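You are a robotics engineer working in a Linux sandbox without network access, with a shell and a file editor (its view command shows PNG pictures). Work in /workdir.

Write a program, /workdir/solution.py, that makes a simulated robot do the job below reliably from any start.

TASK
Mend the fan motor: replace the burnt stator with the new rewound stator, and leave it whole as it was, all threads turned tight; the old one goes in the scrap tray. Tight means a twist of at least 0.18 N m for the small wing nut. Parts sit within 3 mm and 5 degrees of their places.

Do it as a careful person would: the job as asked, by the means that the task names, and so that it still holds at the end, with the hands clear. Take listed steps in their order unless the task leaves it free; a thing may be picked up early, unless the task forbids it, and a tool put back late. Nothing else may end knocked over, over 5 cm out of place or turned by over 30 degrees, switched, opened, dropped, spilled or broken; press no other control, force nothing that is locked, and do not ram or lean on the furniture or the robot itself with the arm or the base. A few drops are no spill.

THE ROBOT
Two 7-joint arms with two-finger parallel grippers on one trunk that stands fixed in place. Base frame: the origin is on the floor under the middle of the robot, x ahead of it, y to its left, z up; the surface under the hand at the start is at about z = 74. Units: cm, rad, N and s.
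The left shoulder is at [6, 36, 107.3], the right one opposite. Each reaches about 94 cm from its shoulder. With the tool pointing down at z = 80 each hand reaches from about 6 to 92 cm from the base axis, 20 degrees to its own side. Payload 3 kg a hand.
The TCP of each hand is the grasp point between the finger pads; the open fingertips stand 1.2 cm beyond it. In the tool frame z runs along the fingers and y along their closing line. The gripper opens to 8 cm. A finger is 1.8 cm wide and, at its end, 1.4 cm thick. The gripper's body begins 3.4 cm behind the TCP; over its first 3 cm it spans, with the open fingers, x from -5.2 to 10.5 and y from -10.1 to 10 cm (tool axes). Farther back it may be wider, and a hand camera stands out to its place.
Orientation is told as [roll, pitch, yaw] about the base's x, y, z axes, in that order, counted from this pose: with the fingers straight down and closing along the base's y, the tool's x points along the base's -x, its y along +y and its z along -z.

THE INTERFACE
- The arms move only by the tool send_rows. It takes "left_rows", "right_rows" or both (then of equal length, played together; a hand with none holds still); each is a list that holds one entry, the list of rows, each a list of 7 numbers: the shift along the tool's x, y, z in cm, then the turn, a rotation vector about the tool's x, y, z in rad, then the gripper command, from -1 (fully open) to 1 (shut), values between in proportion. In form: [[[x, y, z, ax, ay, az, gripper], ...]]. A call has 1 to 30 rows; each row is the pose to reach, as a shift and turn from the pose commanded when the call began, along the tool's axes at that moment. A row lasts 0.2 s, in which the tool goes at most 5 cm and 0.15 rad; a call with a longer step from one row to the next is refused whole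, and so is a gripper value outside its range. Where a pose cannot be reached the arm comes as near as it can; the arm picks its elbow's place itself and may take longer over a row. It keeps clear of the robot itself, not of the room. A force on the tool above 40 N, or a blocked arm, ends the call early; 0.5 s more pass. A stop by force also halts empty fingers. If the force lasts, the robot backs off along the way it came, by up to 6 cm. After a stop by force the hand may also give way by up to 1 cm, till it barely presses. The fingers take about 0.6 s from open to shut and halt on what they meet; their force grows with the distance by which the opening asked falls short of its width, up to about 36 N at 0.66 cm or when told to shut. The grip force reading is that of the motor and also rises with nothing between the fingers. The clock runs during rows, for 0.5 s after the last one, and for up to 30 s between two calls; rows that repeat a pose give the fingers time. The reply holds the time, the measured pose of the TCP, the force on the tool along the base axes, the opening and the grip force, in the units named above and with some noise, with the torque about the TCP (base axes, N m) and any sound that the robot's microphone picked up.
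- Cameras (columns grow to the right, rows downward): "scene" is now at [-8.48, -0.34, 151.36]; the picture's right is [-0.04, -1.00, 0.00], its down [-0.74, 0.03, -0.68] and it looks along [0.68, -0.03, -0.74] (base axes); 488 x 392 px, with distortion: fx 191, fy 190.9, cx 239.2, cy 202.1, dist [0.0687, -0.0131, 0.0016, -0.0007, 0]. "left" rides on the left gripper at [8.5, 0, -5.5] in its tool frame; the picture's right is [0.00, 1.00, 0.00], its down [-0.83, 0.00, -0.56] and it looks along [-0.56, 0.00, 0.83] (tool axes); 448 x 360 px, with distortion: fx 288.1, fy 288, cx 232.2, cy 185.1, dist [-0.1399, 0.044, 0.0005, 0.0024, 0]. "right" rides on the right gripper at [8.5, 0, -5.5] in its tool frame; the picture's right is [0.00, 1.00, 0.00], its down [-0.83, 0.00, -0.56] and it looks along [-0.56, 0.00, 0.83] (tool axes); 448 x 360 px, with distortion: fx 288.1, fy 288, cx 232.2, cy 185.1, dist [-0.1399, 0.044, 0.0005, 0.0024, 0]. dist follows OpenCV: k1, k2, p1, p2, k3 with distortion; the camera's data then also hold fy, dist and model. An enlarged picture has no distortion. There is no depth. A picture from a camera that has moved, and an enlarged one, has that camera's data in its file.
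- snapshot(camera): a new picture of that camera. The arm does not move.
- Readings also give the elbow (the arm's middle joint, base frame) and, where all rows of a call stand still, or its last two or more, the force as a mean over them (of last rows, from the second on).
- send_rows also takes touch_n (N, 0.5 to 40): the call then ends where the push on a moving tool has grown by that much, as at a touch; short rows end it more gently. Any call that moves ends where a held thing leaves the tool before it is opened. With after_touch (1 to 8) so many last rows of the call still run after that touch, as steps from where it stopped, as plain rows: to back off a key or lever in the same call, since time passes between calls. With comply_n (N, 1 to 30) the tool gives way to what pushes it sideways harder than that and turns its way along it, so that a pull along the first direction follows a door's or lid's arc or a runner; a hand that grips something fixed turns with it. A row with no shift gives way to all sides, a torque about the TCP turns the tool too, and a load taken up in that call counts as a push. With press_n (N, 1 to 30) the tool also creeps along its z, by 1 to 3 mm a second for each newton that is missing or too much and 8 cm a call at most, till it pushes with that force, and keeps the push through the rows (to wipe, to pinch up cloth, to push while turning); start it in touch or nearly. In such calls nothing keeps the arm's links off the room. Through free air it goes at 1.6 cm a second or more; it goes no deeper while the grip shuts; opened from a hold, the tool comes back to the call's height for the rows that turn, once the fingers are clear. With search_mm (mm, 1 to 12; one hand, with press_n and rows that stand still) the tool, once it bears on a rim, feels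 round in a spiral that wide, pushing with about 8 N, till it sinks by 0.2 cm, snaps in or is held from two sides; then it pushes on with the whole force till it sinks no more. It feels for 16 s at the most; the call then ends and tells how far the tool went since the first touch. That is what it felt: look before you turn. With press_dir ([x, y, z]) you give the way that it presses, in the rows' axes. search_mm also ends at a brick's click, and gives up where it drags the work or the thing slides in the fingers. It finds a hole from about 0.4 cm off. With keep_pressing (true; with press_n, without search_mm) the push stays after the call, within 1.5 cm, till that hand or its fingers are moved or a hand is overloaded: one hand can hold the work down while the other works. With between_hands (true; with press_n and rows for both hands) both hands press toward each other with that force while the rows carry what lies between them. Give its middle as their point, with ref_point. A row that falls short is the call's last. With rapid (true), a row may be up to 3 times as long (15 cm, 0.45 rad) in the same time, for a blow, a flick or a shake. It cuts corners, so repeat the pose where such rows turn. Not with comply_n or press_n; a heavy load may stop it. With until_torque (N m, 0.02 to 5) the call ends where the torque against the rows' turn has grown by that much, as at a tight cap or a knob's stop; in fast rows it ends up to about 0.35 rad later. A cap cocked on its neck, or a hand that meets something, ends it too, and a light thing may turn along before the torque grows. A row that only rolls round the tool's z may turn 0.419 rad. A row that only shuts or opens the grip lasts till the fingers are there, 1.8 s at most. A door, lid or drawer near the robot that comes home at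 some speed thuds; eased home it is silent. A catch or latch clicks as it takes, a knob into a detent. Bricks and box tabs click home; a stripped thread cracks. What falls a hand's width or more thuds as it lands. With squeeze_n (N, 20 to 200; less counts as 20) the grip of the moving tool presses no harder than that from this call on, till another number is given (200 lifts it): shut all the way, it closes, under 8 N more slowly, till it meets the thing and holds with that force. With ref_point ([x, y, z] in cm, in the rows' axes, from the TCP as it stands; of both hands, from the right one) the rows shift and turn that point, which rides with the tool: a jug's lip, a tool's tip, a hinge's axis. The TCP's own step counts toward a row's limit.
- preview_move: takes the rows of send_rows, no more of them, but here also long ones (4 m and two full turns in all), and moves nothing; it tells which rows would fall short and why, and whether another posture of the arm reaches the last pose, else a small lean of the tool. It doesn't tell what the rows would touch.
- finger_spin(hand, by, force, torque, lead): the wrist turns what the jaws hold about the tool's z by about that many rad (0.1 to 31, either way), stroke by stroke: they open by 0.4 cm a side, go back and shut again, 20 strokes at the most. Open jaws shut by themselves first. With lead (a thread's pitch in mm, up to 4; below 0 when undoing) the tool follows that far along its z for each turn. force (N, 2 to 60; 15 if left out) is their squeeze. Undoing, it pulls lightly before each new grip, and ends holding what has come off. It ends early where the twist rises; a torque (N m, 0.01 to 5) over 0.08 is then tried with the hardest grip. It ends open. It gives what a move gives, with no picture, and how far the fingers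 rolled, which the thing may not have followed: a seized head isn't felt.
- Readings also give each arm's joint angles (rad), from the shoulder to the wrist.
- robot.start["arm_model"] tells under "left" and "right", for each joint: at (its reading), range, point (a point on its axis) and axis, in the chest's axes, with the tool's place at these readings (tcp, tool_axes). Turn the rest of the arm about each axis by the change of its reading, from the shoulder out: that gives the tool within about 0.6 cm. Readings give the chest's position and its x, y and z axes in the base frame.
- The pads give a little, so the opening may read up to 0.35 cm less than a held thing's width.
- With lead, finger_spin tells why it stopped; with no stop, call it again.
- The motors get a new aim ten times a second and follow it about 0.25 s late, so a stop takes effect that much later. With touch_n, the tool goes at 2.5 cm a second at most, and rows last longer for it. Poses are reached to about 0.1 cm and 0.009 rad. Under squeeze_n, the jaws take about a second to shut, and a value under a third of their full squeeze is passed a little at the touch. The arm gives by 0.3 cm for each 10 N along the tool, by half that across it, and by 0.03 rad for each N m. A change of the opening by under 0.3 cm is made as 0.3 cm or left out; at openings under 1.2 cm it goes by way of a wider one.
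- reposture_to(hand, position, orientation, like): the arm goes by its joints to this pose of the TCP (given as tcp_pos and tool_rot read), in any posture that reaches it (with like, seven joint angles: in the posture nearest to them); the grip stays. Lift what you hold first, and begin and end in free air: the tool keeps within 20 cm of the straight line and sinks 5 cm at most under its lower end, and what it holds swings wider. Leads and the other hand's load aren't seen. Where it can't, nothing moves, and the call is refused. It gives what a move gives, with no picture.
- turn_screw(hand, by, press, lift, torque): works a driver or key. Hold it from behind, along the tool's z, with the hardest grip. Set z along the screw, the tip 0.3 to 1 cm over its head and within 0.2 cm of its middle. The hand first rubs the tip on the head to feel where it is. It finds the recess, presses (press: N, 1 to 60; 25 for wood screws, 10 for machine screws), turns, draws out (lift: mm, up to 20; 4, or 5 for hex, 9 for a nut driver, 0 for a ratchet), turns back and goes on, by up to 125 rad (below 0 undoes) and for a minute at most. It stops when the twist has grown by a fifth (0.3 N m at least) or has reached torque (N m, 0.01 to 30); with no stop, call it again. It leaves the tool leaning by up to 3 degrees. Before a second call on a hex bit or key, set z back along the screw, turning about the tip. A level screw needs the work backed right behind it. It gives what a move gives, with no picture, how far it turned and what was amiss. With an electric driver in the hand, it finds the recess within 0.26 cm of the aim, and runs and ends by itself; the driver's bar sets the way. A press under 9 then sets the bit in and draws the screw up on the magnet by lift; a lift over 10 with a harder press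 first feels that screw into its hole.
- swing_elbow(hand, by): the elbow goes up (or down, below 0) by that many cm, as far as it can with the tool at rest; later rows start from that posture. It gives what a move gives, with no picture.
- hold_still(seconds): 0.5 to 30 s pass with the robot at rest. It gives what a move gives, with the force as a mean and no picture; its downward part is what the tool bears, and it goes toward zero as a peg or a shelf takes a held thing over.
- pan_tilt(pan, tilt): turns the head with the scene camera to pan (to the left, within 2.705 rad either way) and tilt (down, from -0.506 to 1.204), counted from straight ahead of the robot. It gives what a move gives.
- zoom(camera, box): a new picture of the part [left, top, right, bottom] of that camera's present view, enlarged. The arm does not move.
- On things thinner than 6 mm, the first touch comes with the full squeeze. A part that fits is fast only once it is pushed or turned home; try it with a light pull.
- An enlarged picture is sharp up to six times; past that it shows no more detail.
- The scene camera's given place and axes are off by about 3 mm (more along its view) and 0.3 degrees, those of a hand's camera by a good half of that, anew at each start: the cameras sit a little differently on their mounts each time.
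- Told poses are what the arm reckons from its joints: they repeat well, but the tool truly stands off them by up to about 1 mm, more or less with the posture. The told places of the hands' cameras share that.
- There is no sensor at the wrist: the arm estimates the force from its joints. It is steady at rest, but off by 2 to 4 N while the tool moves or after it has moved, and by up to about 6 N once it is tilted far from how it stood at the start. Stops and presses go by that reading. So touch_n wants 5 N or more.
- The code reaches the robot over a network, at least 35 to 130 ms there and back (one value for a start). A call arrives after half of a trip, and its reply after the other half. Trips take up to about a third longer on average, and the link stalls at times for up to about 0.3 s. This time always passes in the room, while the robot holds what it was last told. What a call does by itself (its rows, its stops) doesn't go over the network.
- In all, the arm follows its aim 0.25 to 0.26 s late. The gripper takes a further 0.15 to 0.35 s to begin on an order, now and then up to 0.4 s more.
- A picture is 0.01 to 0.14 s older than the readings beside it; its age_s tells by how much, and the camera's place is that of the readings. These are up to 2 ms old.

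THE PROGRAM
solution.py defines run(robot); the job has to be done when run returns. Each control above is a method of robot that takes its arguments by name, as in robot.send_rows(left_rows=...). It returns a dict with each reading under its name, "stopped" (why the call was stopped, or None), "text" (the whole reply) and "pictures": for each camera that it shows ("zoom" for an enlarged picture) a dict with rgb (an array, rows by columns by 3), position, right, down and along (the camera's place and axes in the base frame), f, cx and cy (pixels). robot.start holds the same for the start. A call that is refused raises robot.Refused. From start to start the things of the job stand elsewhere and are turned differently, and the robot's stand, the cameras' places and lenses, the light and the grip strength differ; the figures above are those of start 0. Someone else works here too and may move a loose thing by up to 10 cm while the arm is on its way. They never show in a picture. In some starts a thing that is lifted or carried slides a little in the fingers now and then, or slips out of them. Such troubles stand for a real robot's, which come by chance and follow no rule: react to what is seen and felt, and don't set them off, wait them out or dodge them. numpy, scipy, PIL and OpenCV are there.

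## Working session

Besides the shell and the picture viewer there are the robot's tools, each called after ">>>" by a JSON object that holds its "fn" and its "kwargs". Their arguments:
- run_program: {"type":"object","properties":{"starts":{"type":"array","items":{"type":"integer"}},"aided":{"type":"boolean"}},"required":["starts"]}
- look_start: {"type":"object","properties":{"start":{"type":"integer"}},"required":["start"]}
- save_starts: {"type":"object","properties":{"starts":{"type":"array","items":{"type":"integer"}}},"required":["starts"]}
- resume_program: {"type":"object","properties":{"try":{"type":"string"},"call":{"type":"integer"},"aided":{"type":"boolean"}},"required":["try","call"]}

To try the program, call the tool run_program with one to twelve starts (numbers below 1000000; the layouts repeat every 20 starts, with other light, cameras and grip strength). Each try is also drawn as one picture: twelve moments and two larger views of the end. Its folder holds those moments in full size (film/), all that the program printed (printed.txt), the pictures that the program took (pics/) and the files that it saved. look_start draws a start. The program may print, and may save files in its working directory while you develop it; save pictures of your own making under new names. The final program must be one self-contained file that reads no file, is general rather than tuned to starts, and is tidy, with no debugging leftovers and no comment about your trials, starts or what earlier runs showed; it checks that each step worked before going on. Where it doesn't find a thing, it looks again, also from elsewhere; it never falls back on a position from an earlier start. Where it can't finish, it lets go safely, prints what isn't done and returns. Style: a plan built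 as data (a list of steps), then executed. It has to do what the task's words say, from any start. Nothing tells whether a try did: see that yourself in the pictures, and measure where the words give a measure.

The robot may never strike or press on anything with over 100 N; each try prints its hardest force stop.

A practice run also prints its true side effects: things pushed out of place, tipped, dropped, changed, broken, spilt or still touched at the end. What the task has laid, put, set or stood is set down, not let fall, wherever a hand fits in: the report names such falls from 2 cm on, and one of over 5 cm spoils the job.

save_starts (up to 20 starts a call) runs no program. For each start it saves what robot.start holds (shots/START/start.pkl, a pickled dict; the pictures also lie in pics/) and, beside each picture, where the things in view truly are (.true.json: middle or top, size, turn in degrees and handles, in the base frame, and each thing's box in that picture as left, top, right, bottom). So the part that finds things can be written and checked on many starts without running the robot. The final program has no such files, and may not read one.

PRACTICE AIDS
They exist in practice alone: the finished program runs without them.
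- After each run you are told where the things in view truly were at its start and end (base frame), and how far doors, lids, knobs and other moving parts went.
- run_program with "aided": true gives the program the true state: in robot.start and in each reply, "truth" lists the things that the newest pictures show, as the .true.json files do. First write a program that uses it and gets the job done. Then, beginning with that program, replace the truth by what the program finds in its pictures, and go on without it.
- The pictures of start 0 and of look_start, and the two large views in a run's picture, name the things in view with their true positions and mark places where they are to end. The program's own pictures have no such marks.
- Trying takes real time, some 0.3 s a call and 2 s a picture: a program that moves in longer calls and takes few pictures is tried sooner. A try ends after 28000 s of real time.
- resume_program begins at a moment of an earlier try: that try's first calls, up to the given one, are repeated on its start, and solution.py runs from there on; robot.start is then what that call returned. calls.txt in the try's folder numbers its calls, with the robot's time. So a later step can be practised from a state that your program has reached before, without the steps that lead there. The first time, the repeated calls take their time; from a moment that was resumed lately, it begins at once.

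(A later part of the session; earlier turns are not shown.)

```bash
cd /workdir; sed -n 1,420p src/d_job.py
```

```text
# ---------------------------------------------------------------- the bench

MARGINS = (2.0, 1.2, 0.6, 0.2)
HEAVIEST = 18    # N: more than any one part weighs
STATIONS = ((0, 0), None, (-8, 20), (-8, -20), (14, 8), (-14, 0))


class Bench:
    """Knows where the things are, and moves the hands among them."""

    def __init__(self, robot):
        self.link = Link(robot)
        self.arms = [Arm(self.link, 'left'), Arm(self.link, 'right')]
        self.eyes = {arm: Camera(self.link, arm.side, arm) for arm in self.arms}
        self.head = Camera(self.link, 'scene')
        self.table = 74.0
        self.room = None    # for each cell of AREA, its distance from the bench's edge
        self.things = {}
        self.places = {}    # where the parts belong, in the housing's frame
        self.knocks = []    # where a hand has met something
        self.blind = []     # poses of a hand from which a loose thing was not seen where it lay
        self.searches = 0
        self.used = deque(maxlen=6)    # the latest poses in which a fallen thing was taken or let go

    # ---- where things are

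    @property
    def housing(self):
        return self.things['housing']

    def add(self, name, kind, pose, mounted=False):
        self.things[name] = Thing(name, kind, pose, mounted)
        return self.things[name]

    def others(self, thing):
        for arm in self.arms:
            if arm.load:
                arm.load.pose = arm.pose @ arm.hold.inv()
        return [other for other in self.things.values() if other is not thing]

    def terrain(self, margin, without=(), floor=-1.0, berth=0.0, trim=0.0):
        """The things that no hand holds, with the margin round each.

        Loose parts get a further berth. Things that are known only roughly are trimmed.
        """
        left_out = [*without, *(arm.load for arm in self.arms)]
        return Terrain({thing: margin + berth * (thing.name in self.places and not thing.mounted) - trim * (thing.kind not in OUTLINES)
                        for thing in self.things.values() if thing not in left_out}, self.table + floor)

    def place_of(self, thing):
        return self.housing.pose @ self.places[thing.name]

    def note(self, thing, pose, spread):
        """Notes where a thing is. With nothing but the mat under it, it does not stand aslant."""
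        free = self.terrain(0.5, [thing]).under(pose @ thing.underside()).max() < self.table
        thing.pose, thing.spread = levelled(thing.kind, pose, free * 20 * DEG), spread

    def measure(self, arm, thing, spread=None):
        """Measures the thing with that hand's camera. Tells whether it is seen."""
        others = self.others(thing)
        pose = self.eyes[arm].measure(thing.kind, thing.pose, spread or thing.spread, others)
        if pose:
            self.note(thing, pose, RESTING)
        return bool(pose)

    def see_load(self, arm):
        """Measures how the thing sits in the fingers, farther afield while it does not fit well. Tells whether it is seen."""
        thing, others = arm.load, self.others(arm.load)
        least = OUTLINES[thing.kind].least
        best, guess = least, thing.pose
        for spread in (HELD, SLID, SWUNG):
            score, pose = self.eyes[arm].fit(thing.kind, guess, spread, others)
            if score > best:
                best, thing.pose = score + 0.03, pose
            if best > least + 0.12:
                break
        arm.take(thing)
        return best > least

    def check_load(self, arm):
        if not self.see_load(arm):
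            raise Trouble(f'the {arm.load.name} is not seen in the fingers')

    def move_motor(self, point, yaw):
        shift = upright(level(point) + up(self.table), yaw) @ upright(self.housing.pose.p, self.housing.pose.yaw).inv()
        for thing in self.things.values():
            if thing.mounted:
                thing.pose = shift @ thing.pose

    def see_motor(self, arm, spread=CREPT):
        """Measures the motor, which may creep in its cradle, by its cover or else by its housing."""
        part = self.things['cover'] if self.things['cover'].mounted else self.housing
        pose = self.eyes[arm].measure(part.kind, self.place_of(part), spread, self.others(part))
        if not pose:
            raise Trouble('the motor is not seen')
        self.move_motor(pose.p, pose.yaw)

    def inspect(self, thing, spread=None):
        """Measures a thing from above, or looks for it."""
        for _ in range(3):
            if self.measure(self.look_over(thing.pose.p, 27), thing, spread):
                return
            self.find(thing)
        raise Trouble(f'the {thing.name} is not seen from above')

    # ---- searching

    def look_over(self, point, height):
        """Brings a free hand's camera over the point, or as near as it gets. Tells the arm."""
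        for arm in sorted(self.arms, key=lambda arm: norm(arm.shoulder - point)):
            x, y = np.clip(point[0], 36, 70), np.clip(point[1] * arm.sign + 4, -12, 50) * arm.sign
            pose = hand_pose((x, y, self.table + height), arm.sign * 90 * DEG, 40 * DEG)
            if not arm.load and self.reaches(arm, [pose]):
                self.travel(arm, pose, 8)
                return arm
        raise Trouble('no hand can look there')

    def oddities(self, camera, known):
        """The camera's view of the bench, and the cells that show neither the mat nor a known thing."""
        view = camera.look(AREA[::20, ::20].reshape(-1, 3) + up(self.table))
        shown, mat = bare_mat(view, AREA + up(self.table))
        if self.room is None:
            self.room = bench_of(mat)
        odd = shown & ~mat & (self.room > 1.5)
        screens = [(t.pose, [(x, y, radius, -2, top) for x, y, radius, top in t.shape.columns]) for t in known]
        odd[odd] = ~screened(AREA[odd] + up(self.table), view.pose.p, screens + view.screens, 0.55)
        return view, odd

    def nooks(self, thing, spacing):
        """Points on and close round the things near this one's last place, each at the height of what is there."""
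        floors = cv2.morphologyEx(self.terrain(0, [thing], 0).under(AREA), cv2.MORPH_OPEN, np.ones((9, 9)))
        near = (self.terrain(4.5, [thing], 0).under(AREA) > self.table + 0.1) & (norm(AREA - level(thing.pose.p)) < 17)
        step = round(spacing / GRID)
        return (AREA + floors[..., None] * up(1))[::step, ::step][near[::step, ::step]]

    def sightings(self, camera, thing, support):
        """Scored poses in which the camera sees such a thing: on the open mat, in its place, and on or by other things."""
        others, extent = self.others(thing), OUTLINES[thing.kind].extent
        reach, rests = 0.6 * extent + 1.5, thing.shape.rests if thing.name in self.places else (0,)
        view, odd = self.oddities(camera, [other for other in others if other.kind in OUTLINES])

        def spotted(points, count):
            points = sorted(filter(view.shows, points), key=lambda point: norm(level(point - thing.pose.p)))
            return (camera.spot(thing.kind, point, reach, rests, self.table, self.room, others) for point in points[:count])

        blots = blobs(odd, 0.45 * extent, reach)
        yield from spotted([view.ground(view.project(point + up(self.table)), self.table + support) for point in blots], 8)
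        if thing.name in self.places:
            way, floor = (thing.shape.entry - thing.shape.seat) / 2, (thing.pose @ OUTLINES[thing.kind].points)[:, 2].min()
            yield camera.fit(thing.kind, self.place_of(thing).moved(up(way)), Spread(max(extent / 2, 0.8), way + 0.5, 12, 180), others)
            yield from spotted([level(thing.pose.p) + up(max(floor, self.table)), *self.nooks(thing, max(1.2 * reach, 4.8))], 30)

    def lookouts(self, thing, camera):
        """That camera as it stands, then cameras over the thing's last place, in the head and round about. No two searches look alike."""
        if camera:
            yield camera
        self.searches += 1
        point = thing.pose.p + 4 * toward(2.4 * self.searches)
        for station in STATIONS:
            if station is None:
                self.clear_hands()
            yield self.eyes[self.look_over(point + (*station, 0), 30)] if station else self.head

    def may_lie(self, thing, pose):
        """Whether the thing can be there: not where its twin is, and on the bench if it is big and has fallen over."""
        outline, twins = OUTLINES[thing.kind], [other.pose for other in self.others(thing) if other.kind == thing.kind]
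        if not outline.small and pose.tilt > 75 * DEG and abs((pose @ outline.points)[:, 2].min() - self.table) > 1.5:
            return False
        return all(norm(level(pose @ outline.middle - twin @ outline.middle)) > 0.8 * outline.extent for twin in twins)

    def find(self, thing, camera=None, support=0.0):
        """Looks for the thing. A faint likeness of a part counts only once other views have shown no better one."""
        outline = OUTLINES[thing.kind]
        best, pose, doubt = outline.least, None, 0.1 * (thing.name in self.places)
        for camera in self.lookouts(thing, camera):
            for score, option in self.sightings(camera, thing, support):
                if score > best and self.may_lie(thing, option):
                    best, pose = score, option
                if best > outline.least + 0.2 - doubt / 2:
                    break
            if pose and best > outline.least + doubt:
                return self.note_find(thing, pose)
            doubt = max(doubt - 0.05, 0)
        raise Trouble(f'the {thing.name} is not to be seen')

    def note_find(self, thing, pose):
        period = OUTLINES[thing.kind].period
        if pose.tilt < 30 * DEG and period:
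            pose = pose @ upright(up(0), wrap(pose.yaw, thing.pose.yaw, period) - pose.yaw)
        self.note(thing, pose, ROUGH)
        if thing.name in self.places:
            thing.mounted = norm(level(pose.p - self.place_of(thing).p)) < 0.6 and pose.tilt < 20 * DEG

    # ---- moving about

    def other(self, arm):
        return self.arms[arm is self.arms[0]]

    def travel(self, arm, goal, opening=None):
        """Goes to the goal, no higher over the things than it has to."""
        if goal is not arm.home:
            self.rest(self.other(arm))
        points, headroom = hand_points(max(arm.width, opening or 0)), 2.2
        if arm.load:
            points = np.vstack([points, arm.hold.inv() @ arm.load.underside()])
            headroom = 1.2 + arm.load.shape.radius * np.sin(arm.load.pose.tilt)    # a tilted load may swing down
        terrain = self.terrain(1.2, berth=0 if arm.load else 6)
        route = arm.route(arm.pose, goal)
        need = np.array([pose.p[2] + terrain.overlap(pose @ points) + headroom for pose in route])
        apart = abs(np.arange(len(route))[:, None] - np.arange(len(route)))
        heights = (need - 0.8 * np.maximum(apart - 4, 0)).max(1)
        route = [pose.moved(up(max(height - pose.p[2], 0))) for pose, height in zip(route, heights)]
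        if route[0].p[2] > arm.pose.p[2] + 0.3:
            arm.go(route[0], 2.5)
        if opening is not None:
            arm.opening = opening
        arm.follow(route[2:-1:2] + route[-1:], 3.5)
        if route[-1].p[2] > goal.p[2] + 0.1 and goal is not arm.home:
            arm.go(goal, 1.5)

    def rest(self, arm):
        if not arm.at_home:
            with suppress(Shortfall):
                self.travel(arm, arm.home)
            arm.unwind()

    def clear_hands(self):
        for arm in self.arms:
            self.rest(arm)

    def reaches(self, arm, poses):
        self.rest(self.other(arm))
        if arm.contorted and not arm.load:
            self.rest(arm)
        return arm.reaches(poses)

    def effort(self, arm, pose):
        """How awkward the pose is for the arm."""
        leaning = pose.R[2, 2] > -0.87 and pose.R[2, 0] > 0
        yaw = arm.yaw_of(pose) * arm.sign / DEG
        awkward = abs(yaw - 90) / 45 if leaning else abs(yaw + 30) / 135
        stretch = norm(level(pose.p - arm.shoulder))
        if abs(yaw + 50) > 174 or stretch > 80 or pose.p[1] * arm.sign < -28:
            return np.inf
        if awkward > 1.01:
            awkward = 2.5 if -0.97 < pose.R[2, 2] < -0.75 else np.inf
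        wrist = pose @ up(-21)
        cramped, far_out = max(32 - norm(level(wrist - arm.shoulder)), 0), max(abs(wrist[1]) - 52, 0)
        return awkward ** 2 + stretch / 30 + cramped / 2 + far_out / 4

    def blindness(self, pose):
        """What it costs that the camera has missed a thing, once or more, with the hand about there."""
        misses = sum(norm(level(pose.p - old.p)) < 2 and norm(level(pose @ EYE - old @ EYE)) < 4.5 for old in self.blind)
        return 5 * misses if misses < 2 else np.inf

    def grips(self, thing):
        """Ways to hold the thing: arms, with tool poses in the thing's own frame."""
        shape = thing.shape
        yaws = shape.grip_yaws or np.arange(0, 360, 10) * DEG - thing.pose.yaw
        return [(arm, hand_pose(shape.grip, yaw, shape.lean)) for arm in self.arms for yaw in yaws]

    def crowding(self, thing):
        """A function that rates a pose of the hand, opened for that thing, by how near it comes to the other things.

        Over the motor's axis the shaft does not count: there the hand leans so as to pass close by it.
        """
        hand, shafts = hand_points(thing.shape.opening), [other for other in self.others(thing) if other.kind == 'stator' and other.mounted]
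        aside, on_axis = ([self.terrain(margin, [thing, *more]) for margin in MARGINS] for more in ([], shafts))

        def rate(pose):
            terrains = on_axis if norm(level(pose.p - self.housing.pose.p)) < 0.8 and pose.R[2, 0] > 0.6 else aside
            return next((0.3 * k * k for k, terrain in enumerate(terrains) if terrain.clearance(pose, hand) > MARGINS[k] / 2), np.inf)

        return rate

    def choose(self, thing, targets, ways):
        """An arm, a hold and one of the targets, with room for the hand at both ends. None if there is no such way."""
        crowding, options, best = self.crowding(thing), [], []
        for arm, hold in ways:
            source = thing.pose @ hold
            start = 0 if arm.load else self.effort(arm, source) + crowding(source) + self.blindness(source)
            if start < np.inf:
                options += [(start + cost + self.effort(arm, target @ hold), arm, hold, target) for cost, target in targets]
        for cost, arm, hold, target in sorted(options, key=first):
            if cost >= (best[-1][0] if len(best) == 80 else np.inf):
                break
            best = sorted(best + [(cost + crowding(target @ hold), arm, hold, target)], key=first)[:80]
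        for cost, arm, hold, target in best[:3] + best[3::6]:
            source, goal = thing.pose @ hold, target @ hold
            if cost < np.inf and self.reaches(arm, [source.moved(up(8)), source, source.moved(up(8)), goal.moved(up(8)), goal]):
                return arm, hold, target
        return None

    def free_points(self, thing):
        """Points on the mat with their costs, which grow with the way from the motor and near the edge and other things."""
        radius = thing.shape.radius
        heights = self.terrain(0, [thing]).under(AREA) - self.table
        to_any, to_tall = (depth_within(heights < height) for height in (0, 4.5))
        costs = norm(AREA - level(self.place_of(thing).p)) / 20
        to_knocks = [(norm(AREA - level(point)), 14) for point in self.knocks]
        for distance, wanted in ((self.room, 16), (to_any - radius, 7), (to_tall, 12), *to_knocks):
            costs += (np.maximum(wanted - distance, 0) / 5) ** 2
        usable = (to_any > radius + 1.2) & (self.room > radius + 1)
        usable, costs, points = (grid[::7, ::7] for grid in (usable, costs, AREA + up(self.table)))
        return sorted(zip(costs[usable], points[usable]), key=first)[:120]

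    def spots(self, thing):
        return [(cost + abs(turn) / 3, upright(point, thing.pose.yaw + turn))
                for cost, point in self.free_points(thing) for turn in np.arange(-90, 91, 30) * DEG]

    def seats(self, thing):
        """The place where the thing is to end, in each of the turns that it may have there."""
        place = upright(self.things['tray'].pose.p + up(0.4)) if thing.name == 'burnt stator' else self.place_of(thing)
        turns = [0.0] if thing.kind in ('cover', 'capacitor') else np.arange(-180, 180, 15) * DEG
        return [(0.0, place.turned(turn)) for turn in turns]

    # ---- taking and setting down

    def hover(self, thing):
        """How far over its hold a thing is looked at."""
        if thing.mounted and thing.shape.lean:
            return self.table + 18.5 - thing.pose.p[2] - thing.shape.grip[2]
        return {'nut': 4.5, 'cover': 9.0}.get(thing.kind, 6.5)

    def see_under(self, arm, thing):
        """Measures the thing under the hand, or else finds it. Tells whether it was seen at once."""
        before, outlook = thing.pose, arm.pose
        if self.measure(arm, thing):
            return True
        self.find(thing, self.eyes[arm])
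        if norm(thing.pose.p - before.p) < 1 and not thing.mounted:
            self.blind.append(outlook)
        return False

    def look_down_on(self, arm, thing, hold):
        """Hovers over the hold and measures the thing from there. Tells whether it lies as was thought."""
        before = thing.pose
        self.travel(arm, (thing.pose @ hold).moved(up(self.hover(thing))), thing.shape.opening)
        seen = self.see_under(arm, thing)
        far, bent = before.gap(thing.pose)
        return seen and far < 1.2 and bent < 10 * DEG

    def way_for(self, thing, targets):
        """An arm, a hold and one of the targets. A thing that lies badly for that is first set right."""
        for _ in range(6):
            way = thing.pose.tilt < 40 * DEG and self.choose(thing, targets(thing), self.grips(thing))
            if way:
                return way
            if not thing.mounted:
                self.set_right(thing)
        raise Trouble(f'no hand has room to move the {thing.name}')

    def approach(self, thing, targets):
        """Brings a hand over the thing, ready to take it to one of the targets."""
        for _ in range(4):
            arm, hold, target = self.way_for(thing, targets)
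            if self.look_down_on(arm, thing, hold):
                return arm, hold, target
        raise Trouble(f'the {thing.name} does not lie ready to be taken')

    def grasp(self, arm, thing, hold):
        def pose():
            held = thing.pose @ hold
            return hand_pose(held.p, held.yaw, thing.shape.lean) if thing.pose.tilt < 6 * DEG else held

        touched = arm.go(pose().moved(up(2.2)), 0.5, touch_n=12)
        if not (touched or thing.mounted or self.see_under(arm, thing)):
            raise Trouble(f'the {thing.name} was not seen under the hand')
        if touched or arm.follow([pose().moved(up(2.2)), pose().moved(up(0.25))], 0.5, touch_n=12):
            raise Trouble(f'the fingers met something at the {thing.name}')
        self.shut_on(arm, thing, pose())

    def shut_on(self, arm, thing, pose, any_width=False):
        arm.settle(pose, 0.07)
        arm.set_fingers(0)
        if not (self.grips_now(arm, thing) or any_width and arm.width > 0.15):
            raise Trouble(f'the fingers missed the {thing.name}')
        arm.take(thing)

    def grips_now(self, arm, thing):
        return abs(arm.width - thing.shape.grip_width) < 0.3

    def lift(self, arm):
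        """Draws the load straight up, off whatever it sits on."""
        thing, start = arm.load, arm.pose
        clear = self.table + thing.shape.entry + 0.8 - (start @ arm.hold.inv()).p[2] if thing.mounted else 3.0
        if arm.go(start.moved(up(0.8)), 0.3, touch_n=12 if thing.kind == 'nut' else 35):
            self.let_go(arm)
            raise Trouble(f'the {thing.name} does not come free')
        arm.go(start.moved(up(max(clear, 1.5))), 1.2)
        if arm.force[2] < -HEAVIEST:
            self.touch_down(arm, start)
            self.let_go(arm)
            raise Trouble(f'something came up with the {thing.name}')
        thing.mounted = False

    def pick_up(self, arm, thing, hold):
        self.grasp(arm, thing, hold)
        self.lift(arm)
        self.check_load(arm)

    def release(self, arm):
        """Lets the load go and rises. Tells whether it is seen where it was left."""
        thing = arm.load
        thing.pose, arm.load = arm.pose @ arm.hold.inv(), None
        arm.set_fingers(thing.shape.opening)
        arm.shift(up(self.hover(thing)))
        return self.measure(arm, thing)

    def touch_down(self, arm, goal):
        """Lowers the hand to the goal, or till it is sure to bear on something."""
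        for newtons in (6, 9, 12):
            arm.go(goal.moved(up(-0.6)), 0.2, touch_n=newtons)
            if arm.pose.p[2] < goal.p[2] + 0.35:
                return

    def set_down(self, arm, target):
        thing = arm.load
        self.travel(arm, (target @ arm.hold).moved(up(1.5)))
        seen = self.see_load(arm)
```

```bash
cd /workdir; sed -n 420,760p src/d_job.py
```

```text
        seen = self.see_load(arm)
        goal = target @ arm.hold
        goal = goal.moved(up(max(self.table + tip_depth(goal) - goal.p[2], 0)))
        arm.go(goal.moved(up(0.8)), 0.7)
        self.touch_down(arm, goal)
        if seen and arm.pose.p[2] > goal.p[2] + 0.7:
            raise Knock(f'the {thing.name} met something on its way down', arm.pose.p)
        if not self.release(arm):
            self.find(thing, self.eyes[arm])

    def target_for_load(self, arm, targets):
        way = self.choose(arm.load, targets(arm.load), [(arm, arm.hold)])
        return way and way[2]

    def lay_aside(self, arm):
        target = arm.load.pose.tilt < 20 * DEG and self.target_for_load(arm, self.spots)
        if not target:
            return self.tip_up(arm)
        self.set_down(arm, target)

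    # ---- a thing that has fallen over, or lies too close to another

    def first_with_room(self, thing, options):
        """Of options (cost, arm, tool pose, opening), the best for which the hand has room and reach. Those used lately are left out."""
        options, tried = sorted((option for option in options if option[0] < np.inf), key=first), list(self.used)
        for terrain in (self.terrain(0.2, [thing], 0.15, trim=trim) for trim in (0, 1.2, 2.4)):
            for _, arm, pose, opening in options:
                if len(tried) > 40 or any(arm is other and norm(pose.p - old.p) < 2 and pose.gap(old)[1] < 17 * DEG for other, old in tried):
                    continue
                if terrain.clearance(pose, hand_points(opening)) > 0:
                    if self.reaches(arm, [pose.moved(up(8)), pose]):
                        return arm, pose, opening
                    tried.append((arm, pose))
        self.used.clear()
        self.blind.clear()
        raise Trouble(f'no hand has room to set the {thing.name} right')

    def rim_grips(self, stator):
        """Holds across the top of a fallen stator's disc. They serve only to carry it to where there is room at its shaft."""
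        upward = level(stator.pose.R[2]) / norm(level(stator.pose.R[2]))
        for arm, across in product(self.arms, (up(1), up(-1))):
            pose = stator.pose @ Pose(up(2.2) + 3.9 * upward, np.array([np.cross(upward, across), across, -upward]).T)
            yield 40 + self.effort(arm, pose), arm, pose, 7.0

    def odd_grips(self, thing):
        """Holds with a level closing line, down to what the thing lies on. Those cost least in which it can best be stood up."""
        points, (wings, _, axis) = thing.pose @ OUTLINES[thing.kind].points, thing.pose.R.T
        waist, floor = thing.pose @ vec(*(thing.shape.waist or thing.shape.grip)), points[:, 2].min()
        across = np.cross(up(1), axis) if abs(axis[2]) < 0.9 else wings
        if thing.kind == 'stator' and thing.pose.tilt > 75 * DEG:
            yield from self.rim_grips(thing)
        for turn, lean, aside in product(np.arange(0, 360, 15) * DEG, np.arange(-30, 50, 10) * DEG, np.arange(-2, 2.1, 0.4)):
            yaw = np.arctan2(across[1], across[0]) + turn
            pose = hand_pose(waist + aside * toward(yaw), yaw, lean)
            pose = pose.moved(up(max(floor + tip_depth(pose) + 0.05 - waist[2], 0)))
            (x, y, z), (off, _, ahead) = (pose.inv() @ points).T, pose.inv() @ waist
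            y, between_pads = y[(abs(x) < 1.1) & (z < TIP)], (abs(x) < 0.7) & (z < TIP - 0.2)
            in_palm = (z < np.where(abs(x) < 3, -3, -4)) & (x > -5.8)
            if between_pads.sum() > min(0.08 * len(points), 15) and np.ptp(y) < 6.8 and not in_palm.any():
                pose = pose.moved(pose.R[:, 1] * (y.min() + y.max()) / 2)
                top = pose.R.T @ axis
                lean_back = np.clip(np.arctan2(top[0], -top[2]), -30 * DEG, 50 * DEG)
                tilt_left = np.arccos(np.clip(top @ (np.sin(lean_back), 0, -np.cos(lean_back)), -1, np.cos(15 * DEG)))
                cost = 10 * tilt_left + 2 * abs(lean) + 6 * abs(top[1]) + abs(np.sin(2 * turn)) + 3 * abs(off) + 3 * max(ahead - 0.7, 0)
                for arm in self.arms:
                    yield cost + self.blindness(pose) + self.effort(arm, pose), arm, pose, np.ptp(y) + 1.2

    def set_right(self, thing):
        """Takes the thing any way that there is room for, and stands it on a free spot."""
        arm, pose, _ = self.first_with_room(thing, self.odd_grips(thing))
        if not self.look_down_on(arm, thing, thing.pose.inv() @ pose):
            return
        arm, pose, opening = self.first_with_room(thing, self.odd_grips(thing))
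        self.used.append((arm, pose))
        self.travel(arm, pose.moved(up(self.hover(thing))), opening)
        arm.go(pose.moved(up(2.2)), 0.5, touch_n=12)
        arm.settle(pose.moved(up(2.0)), 0.07)
        if pose.p[2] - tip_depth(pose) < self.table + 0.3:
            self.touch_down(arm, pose)
            arm.ease()
        else:
            arm.go(pose, 0.3, touch_n=8)
        self.shut_on(arm, thing, arm.pose, any_width=True)
        self.lift(arm)
        self.see_load(arm)
        self.tip_up(arm)

    def tip_up(self, arm):
        """Sets the load down as nearly upright as the hand can lean, on a free spot from which it can go to its seat."""
        thing, crowding, options = arm.load, self.crowding(arm.load), []

        def rating(hand, pose):
            effort = self.effort(hand, pose)
            return effort + crowding(pose) if effort < 9 else np.inf

        onward = [(hand, hold) for hand, hold in self.grips(thing)[::1 if thing.shape.grip_yaws else 3]
                  if any(rating(hand, seat @ hold) < np.inf for _, seat in self.seats(thing))]
        for (cost, point), yaw in product(self.free_points(thing)[:90:3], np.arange(-135, 136, 45) * DEG):
            poses = [hand_pose(point, yaw, lean * DEG) for lean in range(-40, 61, 5)]
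            lying = [pose @ arm.hold.inv() for pose in poses]
            steepest = min(lying, key=lambda pose: pose.tilt)
            ways = [(hand, upright(point, steepest.yaw) @ hold) for hand, hold in onward]
            if steepest.tilt > 40 * DEG and OUTLINES[thing.kind].small:    # it stays lying, and has to be taken once more
                ways = [(hand, hand_pose(point + up(1.5), np.arctan2(*-steepest.R[1::-1, 2]), -30 * DEG)) for hand in self.arms]
            by_hand = [min([9, *(rating(hand, pose) for hand, pose in ways if hand is either)]) for either in self.arms]
            cost += min(by_hand) + max(by_hand) / 4
            for pose, turned in zip(poses, lying):
                pose = pose.moved(up(max(point[2] - (turned @ OUTLINES[thing.kind].points)[:, 2].min(), tip_depth(pose))))
                options.append((cost + 12 * max(turned.tilt, 8 * DEG) + abs(pose.R[2, 0]) + self.effort(arm, pose), arm, pose, arm.width + 1.5))
        _, goal, opening = self.first_with_room(thing, options)
        self.used.append((arm, goal))
        self.travel(arm, goal.moved(up(2)))
        if thing.kind == 'nut':    # pressed down aslant, it would swing over between its wing tips
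            arm.go(goal.moved(up(0.2)), 0.2, touch_n=12)
        else:
            self.touch_down(arm, goal)
        thing.pose, arm.load = arm.pose @ arm.hold.inv(), None
        arm.set_fingers(min(opening, 8))
        arm.shift(up(6))
        arm.set_fingers(8)
        self.find(thing, self.eyes[arm])

    # ---- after a mishap

    def let_go(self, arm):
        """Opens the fingers a little and draws the hand up."""
        if arm.load:
            arm.load.pose, arm.load = arm.pose @ arm.hold.inv(), None
        arm.ease()
        arm.set_fingers(min(arm.width + 1.5, 8))
        arm.shift(up(3), slack=4)

    def free_hands(self):
        """Sets down what is held, and tells what was lost."""
        lost = []
        for arm in self.arms:
            thing = arm.load
            if thing and arm.width < 0.12:
                lost.append(thing)
            elif thing and not (thing.kind == 'bearing' and thing.mounted and thing.pose.p[2] < self.table + thing.shape.entry - 0.3):
                self.lift(arm)
                self.lay_aside(arm)
            if arm.pose.gap(arm.home)[0] > 3:
                self.let_go(arm)
        return lost

    def recover(self, trouble):
        """Frees the hands and finds what they have lost. After a knock, looks whether a tall part near it has been moved."""
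        knocked = isinstance(trouble, Knock)
        if knocked:
            self.knocks.append(trouble.point)
        lost = self.free_hands()
        if isinstance(trouble, Shortfall):
            self.clear_hands()
        for thing in lost:
            self.find(thing)
            if thing.name == 'burnt stator':
                self.inspect(self.things['tray'], FLAT)
        for thing in self.things.values() if knocked else ():
            if thing.kind in ('capacitor', 'cover', 'stator') and not thing.mounted and norm(level(thing.pose.p - trouble.point)) < 25:
                self.inspect(thing)


# ---------------------------------------------------------------- the job

NUTS = ('first nut', 'second nut', 'third nut')
SWING, RUN_UP = 95 * DEG, 24 * DEG
CRANK_GAP, CRANK_HEIGHT = 1.2, 1.9
DEEP_GRIP = 1.05


class Job(Bench):
    def __init__(self, robot):
        super().__init__(robot)
        self.turns = dict.fromkeys(NUTS, 0.0)    # how far each nut is off its seat

    # ---- looking round

    def prepare(self):
        for arm in self.arms:
            self.eyes[arm].calibrate()
            arm.shift(up(max(arm.home.p[2] - arm.pose.p[2], 0)))
        self.clear_hands()

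    def discover(self, name, kind, support):
        """Finds a thing that has not been seen yet, resting that high over the bench."""
        thing = Thing(name, kind, upright((55, 0, self.table)))
        self.things.pop(name, None)
        self.clear_hands()
        self.find(thing, self.head, support)
        return self.add(name, kind, upright(level(thing.pose.p) + up(self.table + support), thing.pose.yaw))

    def survey_motor(self):
        self.things, self.places = {'leaflet': self.things['leaflet']}, {}
        cover = self.discover('cover', 'cover', SHAPES['cover'].seat)
        arm = self.look_over(cover.pose.p, 23)
        if not self.measure(arm, cover, Spread(2.5, 2.0, 1, 60)):
            raise Trouble('the cover is not seen from above')
        self.table = cover.pose.p[2] - cover.shape.seat
        motor = upright(level(cover.pose.p) + up(self.table), wrap(cover.pose.yaw, 0, 120 * DEG))
        parts = {'housing': 'housing', 'burnt stator': 'stator', 'bearing': 'bearing', 'thrust ring': 'ring', 'cover': 'cover',
                 'capacitor': 'capacitor', **dict.fromkeys(NUTS, 'nut')}
        for name, kind in parts.items():
            aside = STUD_RADIUS * toward(STUD_ANGLES[NUTS.index(name)]) if kind == 'nut' else 0
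            self.places[name] = upright(aside + up(SHAPES[kind].seat))
            self.add(name, kind, motor @ self.places[name], True).spread = RESTING
        capacitor = self.things['capacitor']
        guesses = [capacitor.pose.turned(turn * DEG) for turn in range(0, 360, 30)]
        score, capacitor.pose = max((self.eyes[arm].fit('capacitor', guess, RESTING, self.others(capacitor)) for guess in guesses), key=first)
        if score < OUTLINES['capacitor'].least:
            raise Trouble('the capacitor is not seen')

    def survey_bench(self):
        self.places.pop('rewound stator', None)
        tray, stator = self.discover('tray', 'tray', 0.0), self.discover('rewound stator', 'stator', 1.0)
        self.inspect(tray, FLAT)
        self.inspect(stator)
        if stator.pose.p[2] > self.table + 0.9:
            self.add('block', 'block', upright(level(stator.pose.p) + up(self.table)))
        self.clear_hands()
        self.places['rewound stator'] = self.places['burnt stator']
        for number, point in enumerate(blobs(self.oddities(self.head, self.others(None))[1], 4, 2)):
            self.add(f'lump {number}', 'lump', upright(point + up(self.table)))

    def note_turn(self, name):
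        """Notes from close by which way a part points, so as to put it back the same way."""
        thing = self.things[name]
        self.approach(thing, self.spots)
        self.places[name] = upright(self.places[name].p, thing.pose.yaw - self.housing.pose.yaw)

    # ---- the wing nuts

    def nut_hand(self, nut):
        """An arm, and the yaw at which its fingers close along the rim of the cover at that stud."""
        place = self.place_of(nut)
        outward = np.arctan2(*(place.p - self.housing.pose.p)[1::-1])
        options = []
        for arm in self.arms:
            for middle in (outward, outward + np.pi):
                poses = [self.wrench_pose(place, middle + turn) for turn in (0, -SWING, SWING)]
                efforts = [self.effort(arm, pose) for pose in poses]
                if max(efforts) < np.inf and abs(arm.yaw_of(poses[0]) - arm.middle_yaw) + SWING + RUN_UP < np.pi:
                    options.append((efforts[0] / 4 + norm(level(place.p - arm.shoulder)) / 10, arm, middle, poses))
        for _, arm, middle, poses in sorted(options, key=first):
            if self.reaches(arm, poses):
                return arm, middle
        raise Trouble(f'no hand can work the {nut.name}')

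    def see_stud(self, arm, nut, kind, guess, spread, others):
        """Measures a nut or its bare stud, and learns from it how the motor is turned."""
        pose = self.eyes[arm].measure(kind, guess, spread, others)
        if pose:
            motor = self.housing.pose
            self.move_motor(motor.p, motor.yaw + np.cross(self.place_of(nut).p - motor.p, pose.p - motor.p)[2] / STUD_RADIUS ** 2)
        return pose

    def see_nut(self, arm, nut, middle):
        """Measures a nut on its stud, from a side that shows its wings, and tells how high it sits."""
        heading, turns = nut.pose.yaw, self.turns[nut.name]
        for yaw in sorted(middle + vec(0, -55, 55) * DEG, key=lambda yaw: max(abs(np.cos(yaw - heading)), 0.6)):
            self.travel(arm, hand_pose(self.place_of(nut).p + up(6.2), yaw), nut.shape.opening)
            self.see_motor(arm, SHIFTED)
            pose = self.see_stud(arm, nut, 'nut', upright(self.place_of(nut).p + up(PITCH * turns), heading), SPUN, self.others(nut))
            if pose:
                nut.pose = pose
                self.turns[nut.name] = min(turns + wrap(pose.yaw - heading, 0, np.pi) / (2 * np.pi), THREAD) if turns else 0.0
                return pose.p[2] - self.table
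        expected = self.place_of(nut).p
        self.see_motor(self.look_over(self.housing.pose.p, 23), TURNED)
        if norm(self.place_of(nut).p - expected) < 0.7:
            self.find(nut)
        raise Trouble(f'the {nut.name} is not seen on its stud')

    def crank(self, arm, nut, yaw, angle):
        """Runs the nut along its thread, with the shut fingers circling the stud behind a wing."""
        way, stud = np.sign(angle), nut.pose.p
        wing = wrap(nut.pose.yaw, 0, np.pi)
        start, end = wing - way * 90 * DEG, wing + angle - way * 60 * DEG
        path = []
        for phase in np.linspace(start, end, int(abs(end - start) / (30 * DEG)) + 2):
            radii = np.linspace(1, 3.2, 111)
            beyond = np.maximum(radii[:, None] * abs(toward(phase - yaw))[:2] - (0.9, 1.4), 0)
            radius = radii[np.argmax(norm(beyond) >= CRANK_GAP)]
            rise = NUT_SEAT + PITCH * np.clip(self.turns[nut.name] + (phase - start) / (2 * np.pi), 0, THREAD)
            path.append(hand_pose(level(stud) + radius * toward(phase) + up(self.table + rise + CRANK_HEIGHT), yaw))
        arm.opening = 0
        arm.go(path[0].moved(up(4.5)))
        arm.go(path[0], 1.2)
        self.turns[nut.name] = min(self.turns[nut.name] + angle / (2 * np.pi), THREAD)
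        nut.pose = upright(level(stud) + up(path[-1].p[2] - CRANK_HEIGHT), wing + angle)
        arm.follow(path[1:] + [path[-1], path[-1].moved(up(2))])

    def wrench_pose(self, nut_pose, yaw):
        """The fingers flat on the wings, with the hand leaning outward so that it swings over the shaft."""
        outward = level(nut_pose.p - self.housing.pose.p)
        lean = spin(8 * DEG * np.cross(up(1), outward / norm(outward)))
        return Pose(nut_pose.p + up(1.3), lean) @ hand_pose(up(0.85), yaw)

    def wrench(self, name, angle, step, limit=np.inf):
        """Turns the nut in steps, by that angle or till the twist reaches the limit. Tells whether it did reach it."""
        nut, way = self.things[name], np.sign(angle)
        arm, middle = self.nut_hand(nut)
        self.see_nut(arm, nut, middle)
        idle, twists, rest = [], [], abs(angle)
        while rest > 0:
            yaw = wrap(nut.pose.yaw, middle - way * (SWING - 90 * DEG), np.pi)
            grip = self.wrench_pose(nut.pose, yaw)
            if not idle:
                for share in np.linspace(1, 0, 4):
                    pose = self.wrench_pose(nut.pose, yaw + way * share * RUN_UP).moved(up(2 + 1.5 * share))
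                    arm.follow(arm.route(arm.pose, pose, 4, 8 * DEG)[1:])
                    idle.append(arm.twist)
            arm.follow(arm.route(arm.pose, grip, 0.8, 8 * DEG)[1:])
            arm.settle(grip, 0.07)
            arm.set_fingers(0)
            if not 0.15 < arm.width < 1.0:
                raise Trouble(f'the fingers do not lie flat on the {name}')
            stroke = min(rest, SWING - way * (yaw - middle))
            for turn in np.linspace(0, stroke, max(int(np.ceil(stroke / step - 0.01)), 1) + 1)[1:]:
                pose = self.wrench_pose(nut.pose, yaw + way * turn)
                arm.follow(arm.route(arm.pose, pose, 1, 8 * DEG)[1:] + [pose])
                twists.append(-way * (arm.twist - np.mean(idle)))
                tight = twists[-1] > limit + 0.25 or sum(twists[-3:]) > 3 * limit
                if tight:
                    break
            nut.pose = upright(nut.pose.p, yaw + way * turn)
            self.turns[name] += way * turn / (2 * np.pi)
            arm.set_fingers(nut.shape.opening)
            rest = 0 if tight else rest - stroke
        arm.shift(up(2.5))
        return tight

    def slacken(self, name):
        self.wrench(name, 120 * DEG, 60 * DEG)

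    def unscrew(self, name):
        nut = self.things[name]
        if not nut.mounted:
            return self.take_off(name)
        arm, middle = self.nut_hand(nut)
        height = self.see_nut(arm, nut, middle)
```

```bash
cd /workdir; sed -n 760,1070p src/d_job.py
```

```text
        height = self.see_nut(arm, nut, middle)
        for _ in range(3):
            turns = np.ceil(max(THREAD - self.turns[name], (NUT_FREE - height) / PITCH, 2))
            self.crank(arm, nut, middle, 2 * np.pi * turns + (middle + 78 * DEG - nut.pose.yaw) % np.pi)
            height = self.see_nut(arm, nut, middle)
            yaw = wrap(nut.pose.yaw + 90 * DEG, middle, np.pi)
            if height > NUT_FREE - 0.2 and abs(yaw - middle) < 60 * DEG:
                self.pick_up(arm, nut, nut.pose.inv() @ hand_pose(nut.pose @ vec(*nut.shape.grip), yaw))
                return self.lay_aside(arm)
        raise Trouble(f'the {name} does not come up its stud')

    def start_nut(self, nut, middle):
        """Sets the nut on the end of its stud."""
        def on_stud(_):
            return [(0.0, upright(self.place_of(nut).p + up(NUT_FREE - NUT_SEAT), middle + turn * DEG)) for turn in (-145, 35)]

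        arm, hold, target = self.approach(nut, on_stud)
        self.pick_up(arm, nut, hold)
        height = self.table + STUD_TOP + 0.5
        self.travel(arm, upright(level(target.p) + up(height + 2), target.yaw) @ arm.hold)
        self.see_motor(arm, SHIFTED)
        arm.go(upright(level(self.place_of(nut).p) + up(height + 0.7), target.yaw) @ arm.hold, 1.0)
        stud = self.see_stud(arm, nut, 'stud', self.place_of(nut), Spread(1.0, 0.15, 0.5, 0), [nut])
        if not stud:
            raise Trouble(f'the stud for the {nut.name} is not seen')
        seat = upright(level(stud.p) + up(target.p[2]), target.yaw)
        self.line_up(arm, seat, height)
        nut.mounted, self.turns[nut.name] = True, THREAD
        self.lower_onto(arm, seat, 0.1)
        self.release(arm)

    def screw_on(self, name):
        """Puts the nut on and runs it down onto the cover."""
        nut = self.things[name]
        arm, middle = self.nut_hand(nut)
        if not nut.mounted:
            self.start_nut(nut, middle)
        if self.turns[name] > 1:
            if self.see_nut(arm, nut, middle) > NUT_FREE + 0.25:
                nut.mounted = False
                raise Trouble(f'the {name} does not sit on its stud')
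            self.crank(arm, nut, middle, -2 * np.pi * (self.turns[name] - 0.5))
        self.wrench(name, -2 * np.pi * max(self.turns[name] - 0.03, 0.02), 25 * DEG, 0.2)

    def tighten(self, name):
        if not self.wrench(name, -6 * np.pi, 6 * DEG, 0.3):
            raise Trouble(f'the {name} does not come tight')
        if self.things[name].pose.p[2] > self.table + NUT_SEAT + 0.35:
            raise Trouble(f'the {name} is tight above its seat')

    # ---- the bearing

    def slide(self, arm, bearing, poses, **options):
        """Moves the bearing along the shaft, and sees how far it has followed the fingers."""
        arm.load = None
        try:
            stopped = arm.send(poses, **options)
        except Trouble:
            stopped = True
        if self.grips_now(arm, bearing):
            bearing.pose = upright((arm.pose @ arm.hold.inv()).p, bearing.pose.yaw)
        if not self.measure(arm, bearing, SLIDING):
            raise Trouble('the bearing is not seen on the shaft')
        arm.hold = bearing.pose.inv() @ arm.pose
        return stopped

    def regrip(self, arm, bearing, height):
        arm.ease()
        arm.set_fingers(bearing.shape.opening)
        self.shut_on(arm, bearing, hand_pose(bearing.pose.p + up(height), arm.pose.yaw, LEAN))

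    def stator_hangs(self, arm):
        """Whether the stator has come up with the bearing: as felt, and as seen while the shaft's end is in view."""
        seat = self.place_of(self.things['burnt stator'])
        if abs(arm.force[2]) > 4.5 or not 8 < arm.pose.p[2] - seat.p[2] < SHAFT_TOP:
            return arm.force[2] < -4.5
        pose = self.eyes[arm].measure('shaft', seat, SHAFT, [])
        return not pose or pose.p[2] > seat.p[2] + 0.4

    def draw_up(self, arm, bearing):
        """Works the bearing up with quick twists to and fro, under which it drags with less than the stator's weight."""
        axis, yaw = level(arm.pose.p), arm.pose.yaw
        for _ in range(60):
            start = hand_pose(axis + up(arm.pose.p[2]), yaw, LEAN)
            turns = [12 * DEG, -12 * DEG] * 13 + [0, 0]
            self.slide(arm, bearing, [start.moved(up(0.025 * k)).turned(turn) for k, turn in enumerate(turns)], rapid=True)
            for _ in range(40):
                if not self.stator_hangs(arm):
                    break
                self.slide(arm, bearing, [arm.pose.moved(up(-0.12))])
            if self.grips_now(arm, bearing) and bearing.pose.p[2] > self.table + bearing.shape.entry + 0.3:
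                bearing.mounted = False
                return arm.take(bearing)
            if not self.grips_now(arm, bearing) or arm.hold.p[2] > DEEP_GRIP + 0.4:
                self.regrip(arm, bearing, DEEP_GRIP)
        raise Trouble('the bearing does not come off')

    def pull_off(self, name):
        """Takes the bearing deep between the fingers, from a side that leaves room for twisting between the studs."""
        bearing = self.things[name]
        if not bearing.mounted:
            return self.take_off(name)
        self.see_motor(self.look_over(bearing.pose.p, 21))
        terrain = self.terrain(1.2, [bearing, self.things['burnt stator'], self.housing])
        for arm in sorted(self.arms, key=lambda arm: norm(arm.shoulder - bearing.pose.p)):
            pull = hand_pose(bearing.pose.p + up(DEEP_GRIP), self.housing.pose.yaw + arm.sign * 86 * DEG, LEAN)
            swung = [pull.turned(turn * DEG) for turn in (-12, 0, 12)]
            if all(terrain.overlap(pose @ HAND_BODY) < 0 for pose in swung) and self.reaches(arm, [pull.moved(up(8)), *swung]):
                break
        else:
            raise Trouble('no hand has room at the bearing')
        hold = bearing.pose.inv() @ pull
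        if not self.look_down_on(arm, bearing, hold):
            raise Trouble('the bearing is not where it was')
        self.grasp(arm, bearing, hold)
        self.draw_up(arm, bearing)
        self.lay_aside(arm)

    def start_bearing(self, bearing):
        """Gets the bearing onto the end of the shaft, or a new hold on it where it is on already."""
        if bearing.mounted:
            arm, hold, _ = self.approach(bearing, self.seats)
            self.grasp(arm, bearing, hold)
            return arm
        arm, _ = self.bring_over_seat(bearing)
        top = self.table + bearing.shape.entry
        arm.shift(up(-1.3), 0.25, touch_n=7)
        if (arm.pose @ arm.hold.inv()).p[2] > top - 0.25:
            arm.press(12, 3, search_mm=3)
        self.check_load(arm)
        if bearing.pose.p[2] > top - 0.25:
            raise Trouble('the bearing does not start on the shaft')
        return arm

    def push_on(self, name):
        """Fits the bearing, which drags on the shaft all the way down."""
        bearing = self.things[name]
        arm = self.start_bearing(bearing)
        seat, axis = self.place_of(bearing).p[2], level(arm.pose.p)
        for _ in range(16):
            before = bearing.pose.p[2]
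            goal = Pose(axis + up(arm.pose.p[2] - min(before - seat + 0.7, 1.4)), arm.pose.R)
            stopped = self.slide(arm, bearing, arm.route(arm.pose, goal, 0.4)[1:], touch_n=float(np.clip(28 - arm.force[2], 8, 28)))
            if bearing.pose.p[2] < seat + 0.25 and (stopped or bearing.pose.p[2] > before - 0.1):
                break
            if not self.grips_now(arm, bearing) or arm.hold.p[2] < 1.2:
                self.regrip(arm, bearing, bearing.shape.grip[2])
        arm.ease()
        arm.take(bearing)
        self.leave_seated(arm)

    # ---- the other parts

    def take_off(self, name, gap=5.5):
        """Lays a part aside. One that has come to lie low, and that far from the motor's axis, may stay there."""
        thing = self.things[name]
        away = norm(level(thing.pose.p - self.housing.pose.p)) - thing.shape.radius
        if thing.mounted or away < gap or thing.pose.p[2] > self.table + (7 if OUTLINES[thing.kind].small else 0.8):
            arm, hold, _ = self.approach(thing, self.spots)
            self.pick_up(arm, thing, hold)
            self.lay_aside(arm)

    def move_clear(self, name):
        """Fetches a part that lies close by the motor, while the open motor leaves the most room for that."""
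        self.take_off(name, 13)

    def scrap(self, name):
        stator, tray = self.things[name], self.things['tray']
        arm, hold, target = self.approach(stator, self.seats)
        self.pick_up(arm, stator, hold)
        for _ in range(3):
            self.travel(arm, (target @ arm.hold).moved(up(4.5)))
            if not self.measure(arm, tray, FLAT):
                self.find(tray)
            if norm(level(tray.pose.p - target.p)) < 0.8:
                break
            target = self.target_for_load(arm, self.seats)
            if not target:
                raise Trouble('the hand has no room over the tray')
        self.set_down(arm, target)
        if norm(level(stator.pose.p - tray.pose.p)) > 3.5 or stator.pose.p[2] > self.table + 1.5:
            raise Trouble('the burnt stator is not in the tray')

    def see_axis(self, arm, thing, pose):
        """Measures the bore or the shaft that the thing is to go to, with the hand turned as it will be then."""
        self.travel(arm, Pose(level(pose.p) + up(self.table + 21), pose.R))
        self.see_motor(arm)
        if thing.kind == 'stator':
            return self.housing.pose.p
        shaft = self.eyes[arm].measure('shaft', self.place_of(self.things['rewound stator']), SHAFT, [])
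        if not shaft:
            raise Trouble('the shaft is not seen')
        return shaft @ up(SHAFT_TOP)

    def line_up(self, arm, seat, height):
        """Holds the load upright and right over its seat."""
        for _ in range(3):
            goal = Pose(level(seat.p) + up(height), seat.R) @ arm.hold
            arm.go(goal, 1.0)
            arm.settle(goal)
            self.check_load(arm)
            if norm(level(arm.load.pose.p - seat.p)) < 0.06 and arm.load.pose.gap(seat)[1] < 0.7 * DEG:
                return

    def lower_onto(self, arm, seat, depth):
        """Lowers the load to that height over its seat, feeling for the way in where it meets a rim."""
        for newtons in (10, 12, 16, None):
            short = (arm.pose @ arm.hold.inv()).p[2] - seat.p[2] - depth
            arm.shift(up(-short - 0.25), 0.35, touch_n=7)
            if (arm.pose @ arm.hold.inv()).p[2] < seat.p[2] + depth + 0.2:
                return
            if newtons:
                arm.press(newtons, 3, search_mm=3)
                self.check_load(arm)
        raise Trouble(f'the {arm.load.name} does not go home')

    def bring_over_seat(self, thing):
        arm, hold, target = self.way_for(thing, self.seats)
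        axis = self.see_axis(arm, thing, target @ hold)
        arm, hold, target = self.approach(thing, self.seats)
        self.pick_up(arm, thing, hold)
        seat = upright(level(axis) + up(target.p[2]), target.yaw)
        height = self.table + thing.shape.entry + 0.5
        self.travel(arm, Pose(level(seat.p) + up(height + 0.7), seat.R) @ arm.hold)
        self.line_up(arm, seat, height)
        thing.mounted = True
        return arm, seat

    def leave_seated(self, arm):
        """Lets the load go, and checks that it sits in its place."""
        thing = arm.load
        if not self.release(arm):
            raise Trouble(f'the {thing.name} is not seen in the motor')
        off = thing.pose.p - self.place_of(thing).p
        if abs(off[2]) > 0.3 or norm(level(off)) > 0.5 or thing.pose.tilt > 3 * DEG:
            raise Trouble(f'the {thing.name} does not sit in its place')

    def fit(self, name):
        thing = self.things[name]
        if thing.mounted:
            self.take_off(name)
        arm, seat = self.bring_over_seat(thing)
        self.lower_onto(arm, seat, 0)
        self.leave_seated(arm)

    def lower_loads(self):
        """Sets whatever is still held straight down."""
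        for arm in self.arms:
            if arm.load:
                arm.shift(up(self.table - arm.pose.p[2]), 0.5, touch_n=10)
                self.let_go(arm)


# ---------------------------------------------------------------- the plan

PLAN = [
    (Job.prepare,),
    (Job.discover, 'leaflet', 'leaflet', 0.0),
    (Job.survey_motor,),
    (Job.survey_bench,),
    (Job.note_turn, 'capacitor'),
    (Job.take_off, 'capacitor'),
    *[(Job.slacken, NUTS[k]) for k in (1, 0, 2)],
    *[(Job.unscrew, NUTS[k]) for k in (2, 0, 1)],
    (Job.take_off, 'cover'),
    (Job.take_off, 'thrust ring'),
    (Job.pull_off, 'bearing'),
    (Job.scrap, 'burnt stator'),
    (Job.fit, 'rewound stator'),
    (Job.push_on, 'bearing'),
    (Job.fit, 'thrust ring'),
    *[(Job.move_clear, name) for name in (*NUTS, 'capacitor')],
    (Job.fit, 'cover'),
    *[(Job.screw_on, NUTS[k]) for k in (1, 0, 2)],
    *[(Job.tighten, NUTS[k]) for k in (2, 0, 1, 1, 0, 2)],
    (Job.fit, 'capacitor'),
    (Job.clear_hands,),
]
STAND_DOWN = [(Job.free_hands,), (Job.lower_loads,), (Job.clear_hands,)]


def title(step):
    return ' '.join([step[0].__name__.replace('_', ' '), *step[1:2]])


def attempt(job, step, tries=9):
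    last = None
    for _ in range(tries):
        try:
            if last:
                job.recover(last)
            step[0](job, *step[1:])
            return True
        except (Trouble, ValueError, IndexError, cv2.error) as trouble:
            print(f'{title(step)}: {trouble}')
            last = trouble
    return False


def run(robot):
    job = Job(robot)
    for number, step in enumerate(PLAN):
        if not attempt(job, step):
            for last_step in STAND_DOWN:
                attempt(job, last_step, 1)
            print('Not done: ' + '; '.join(title(step) for step in PLAN[number:]))
            return
        print(f'done: {title(step)}')
```

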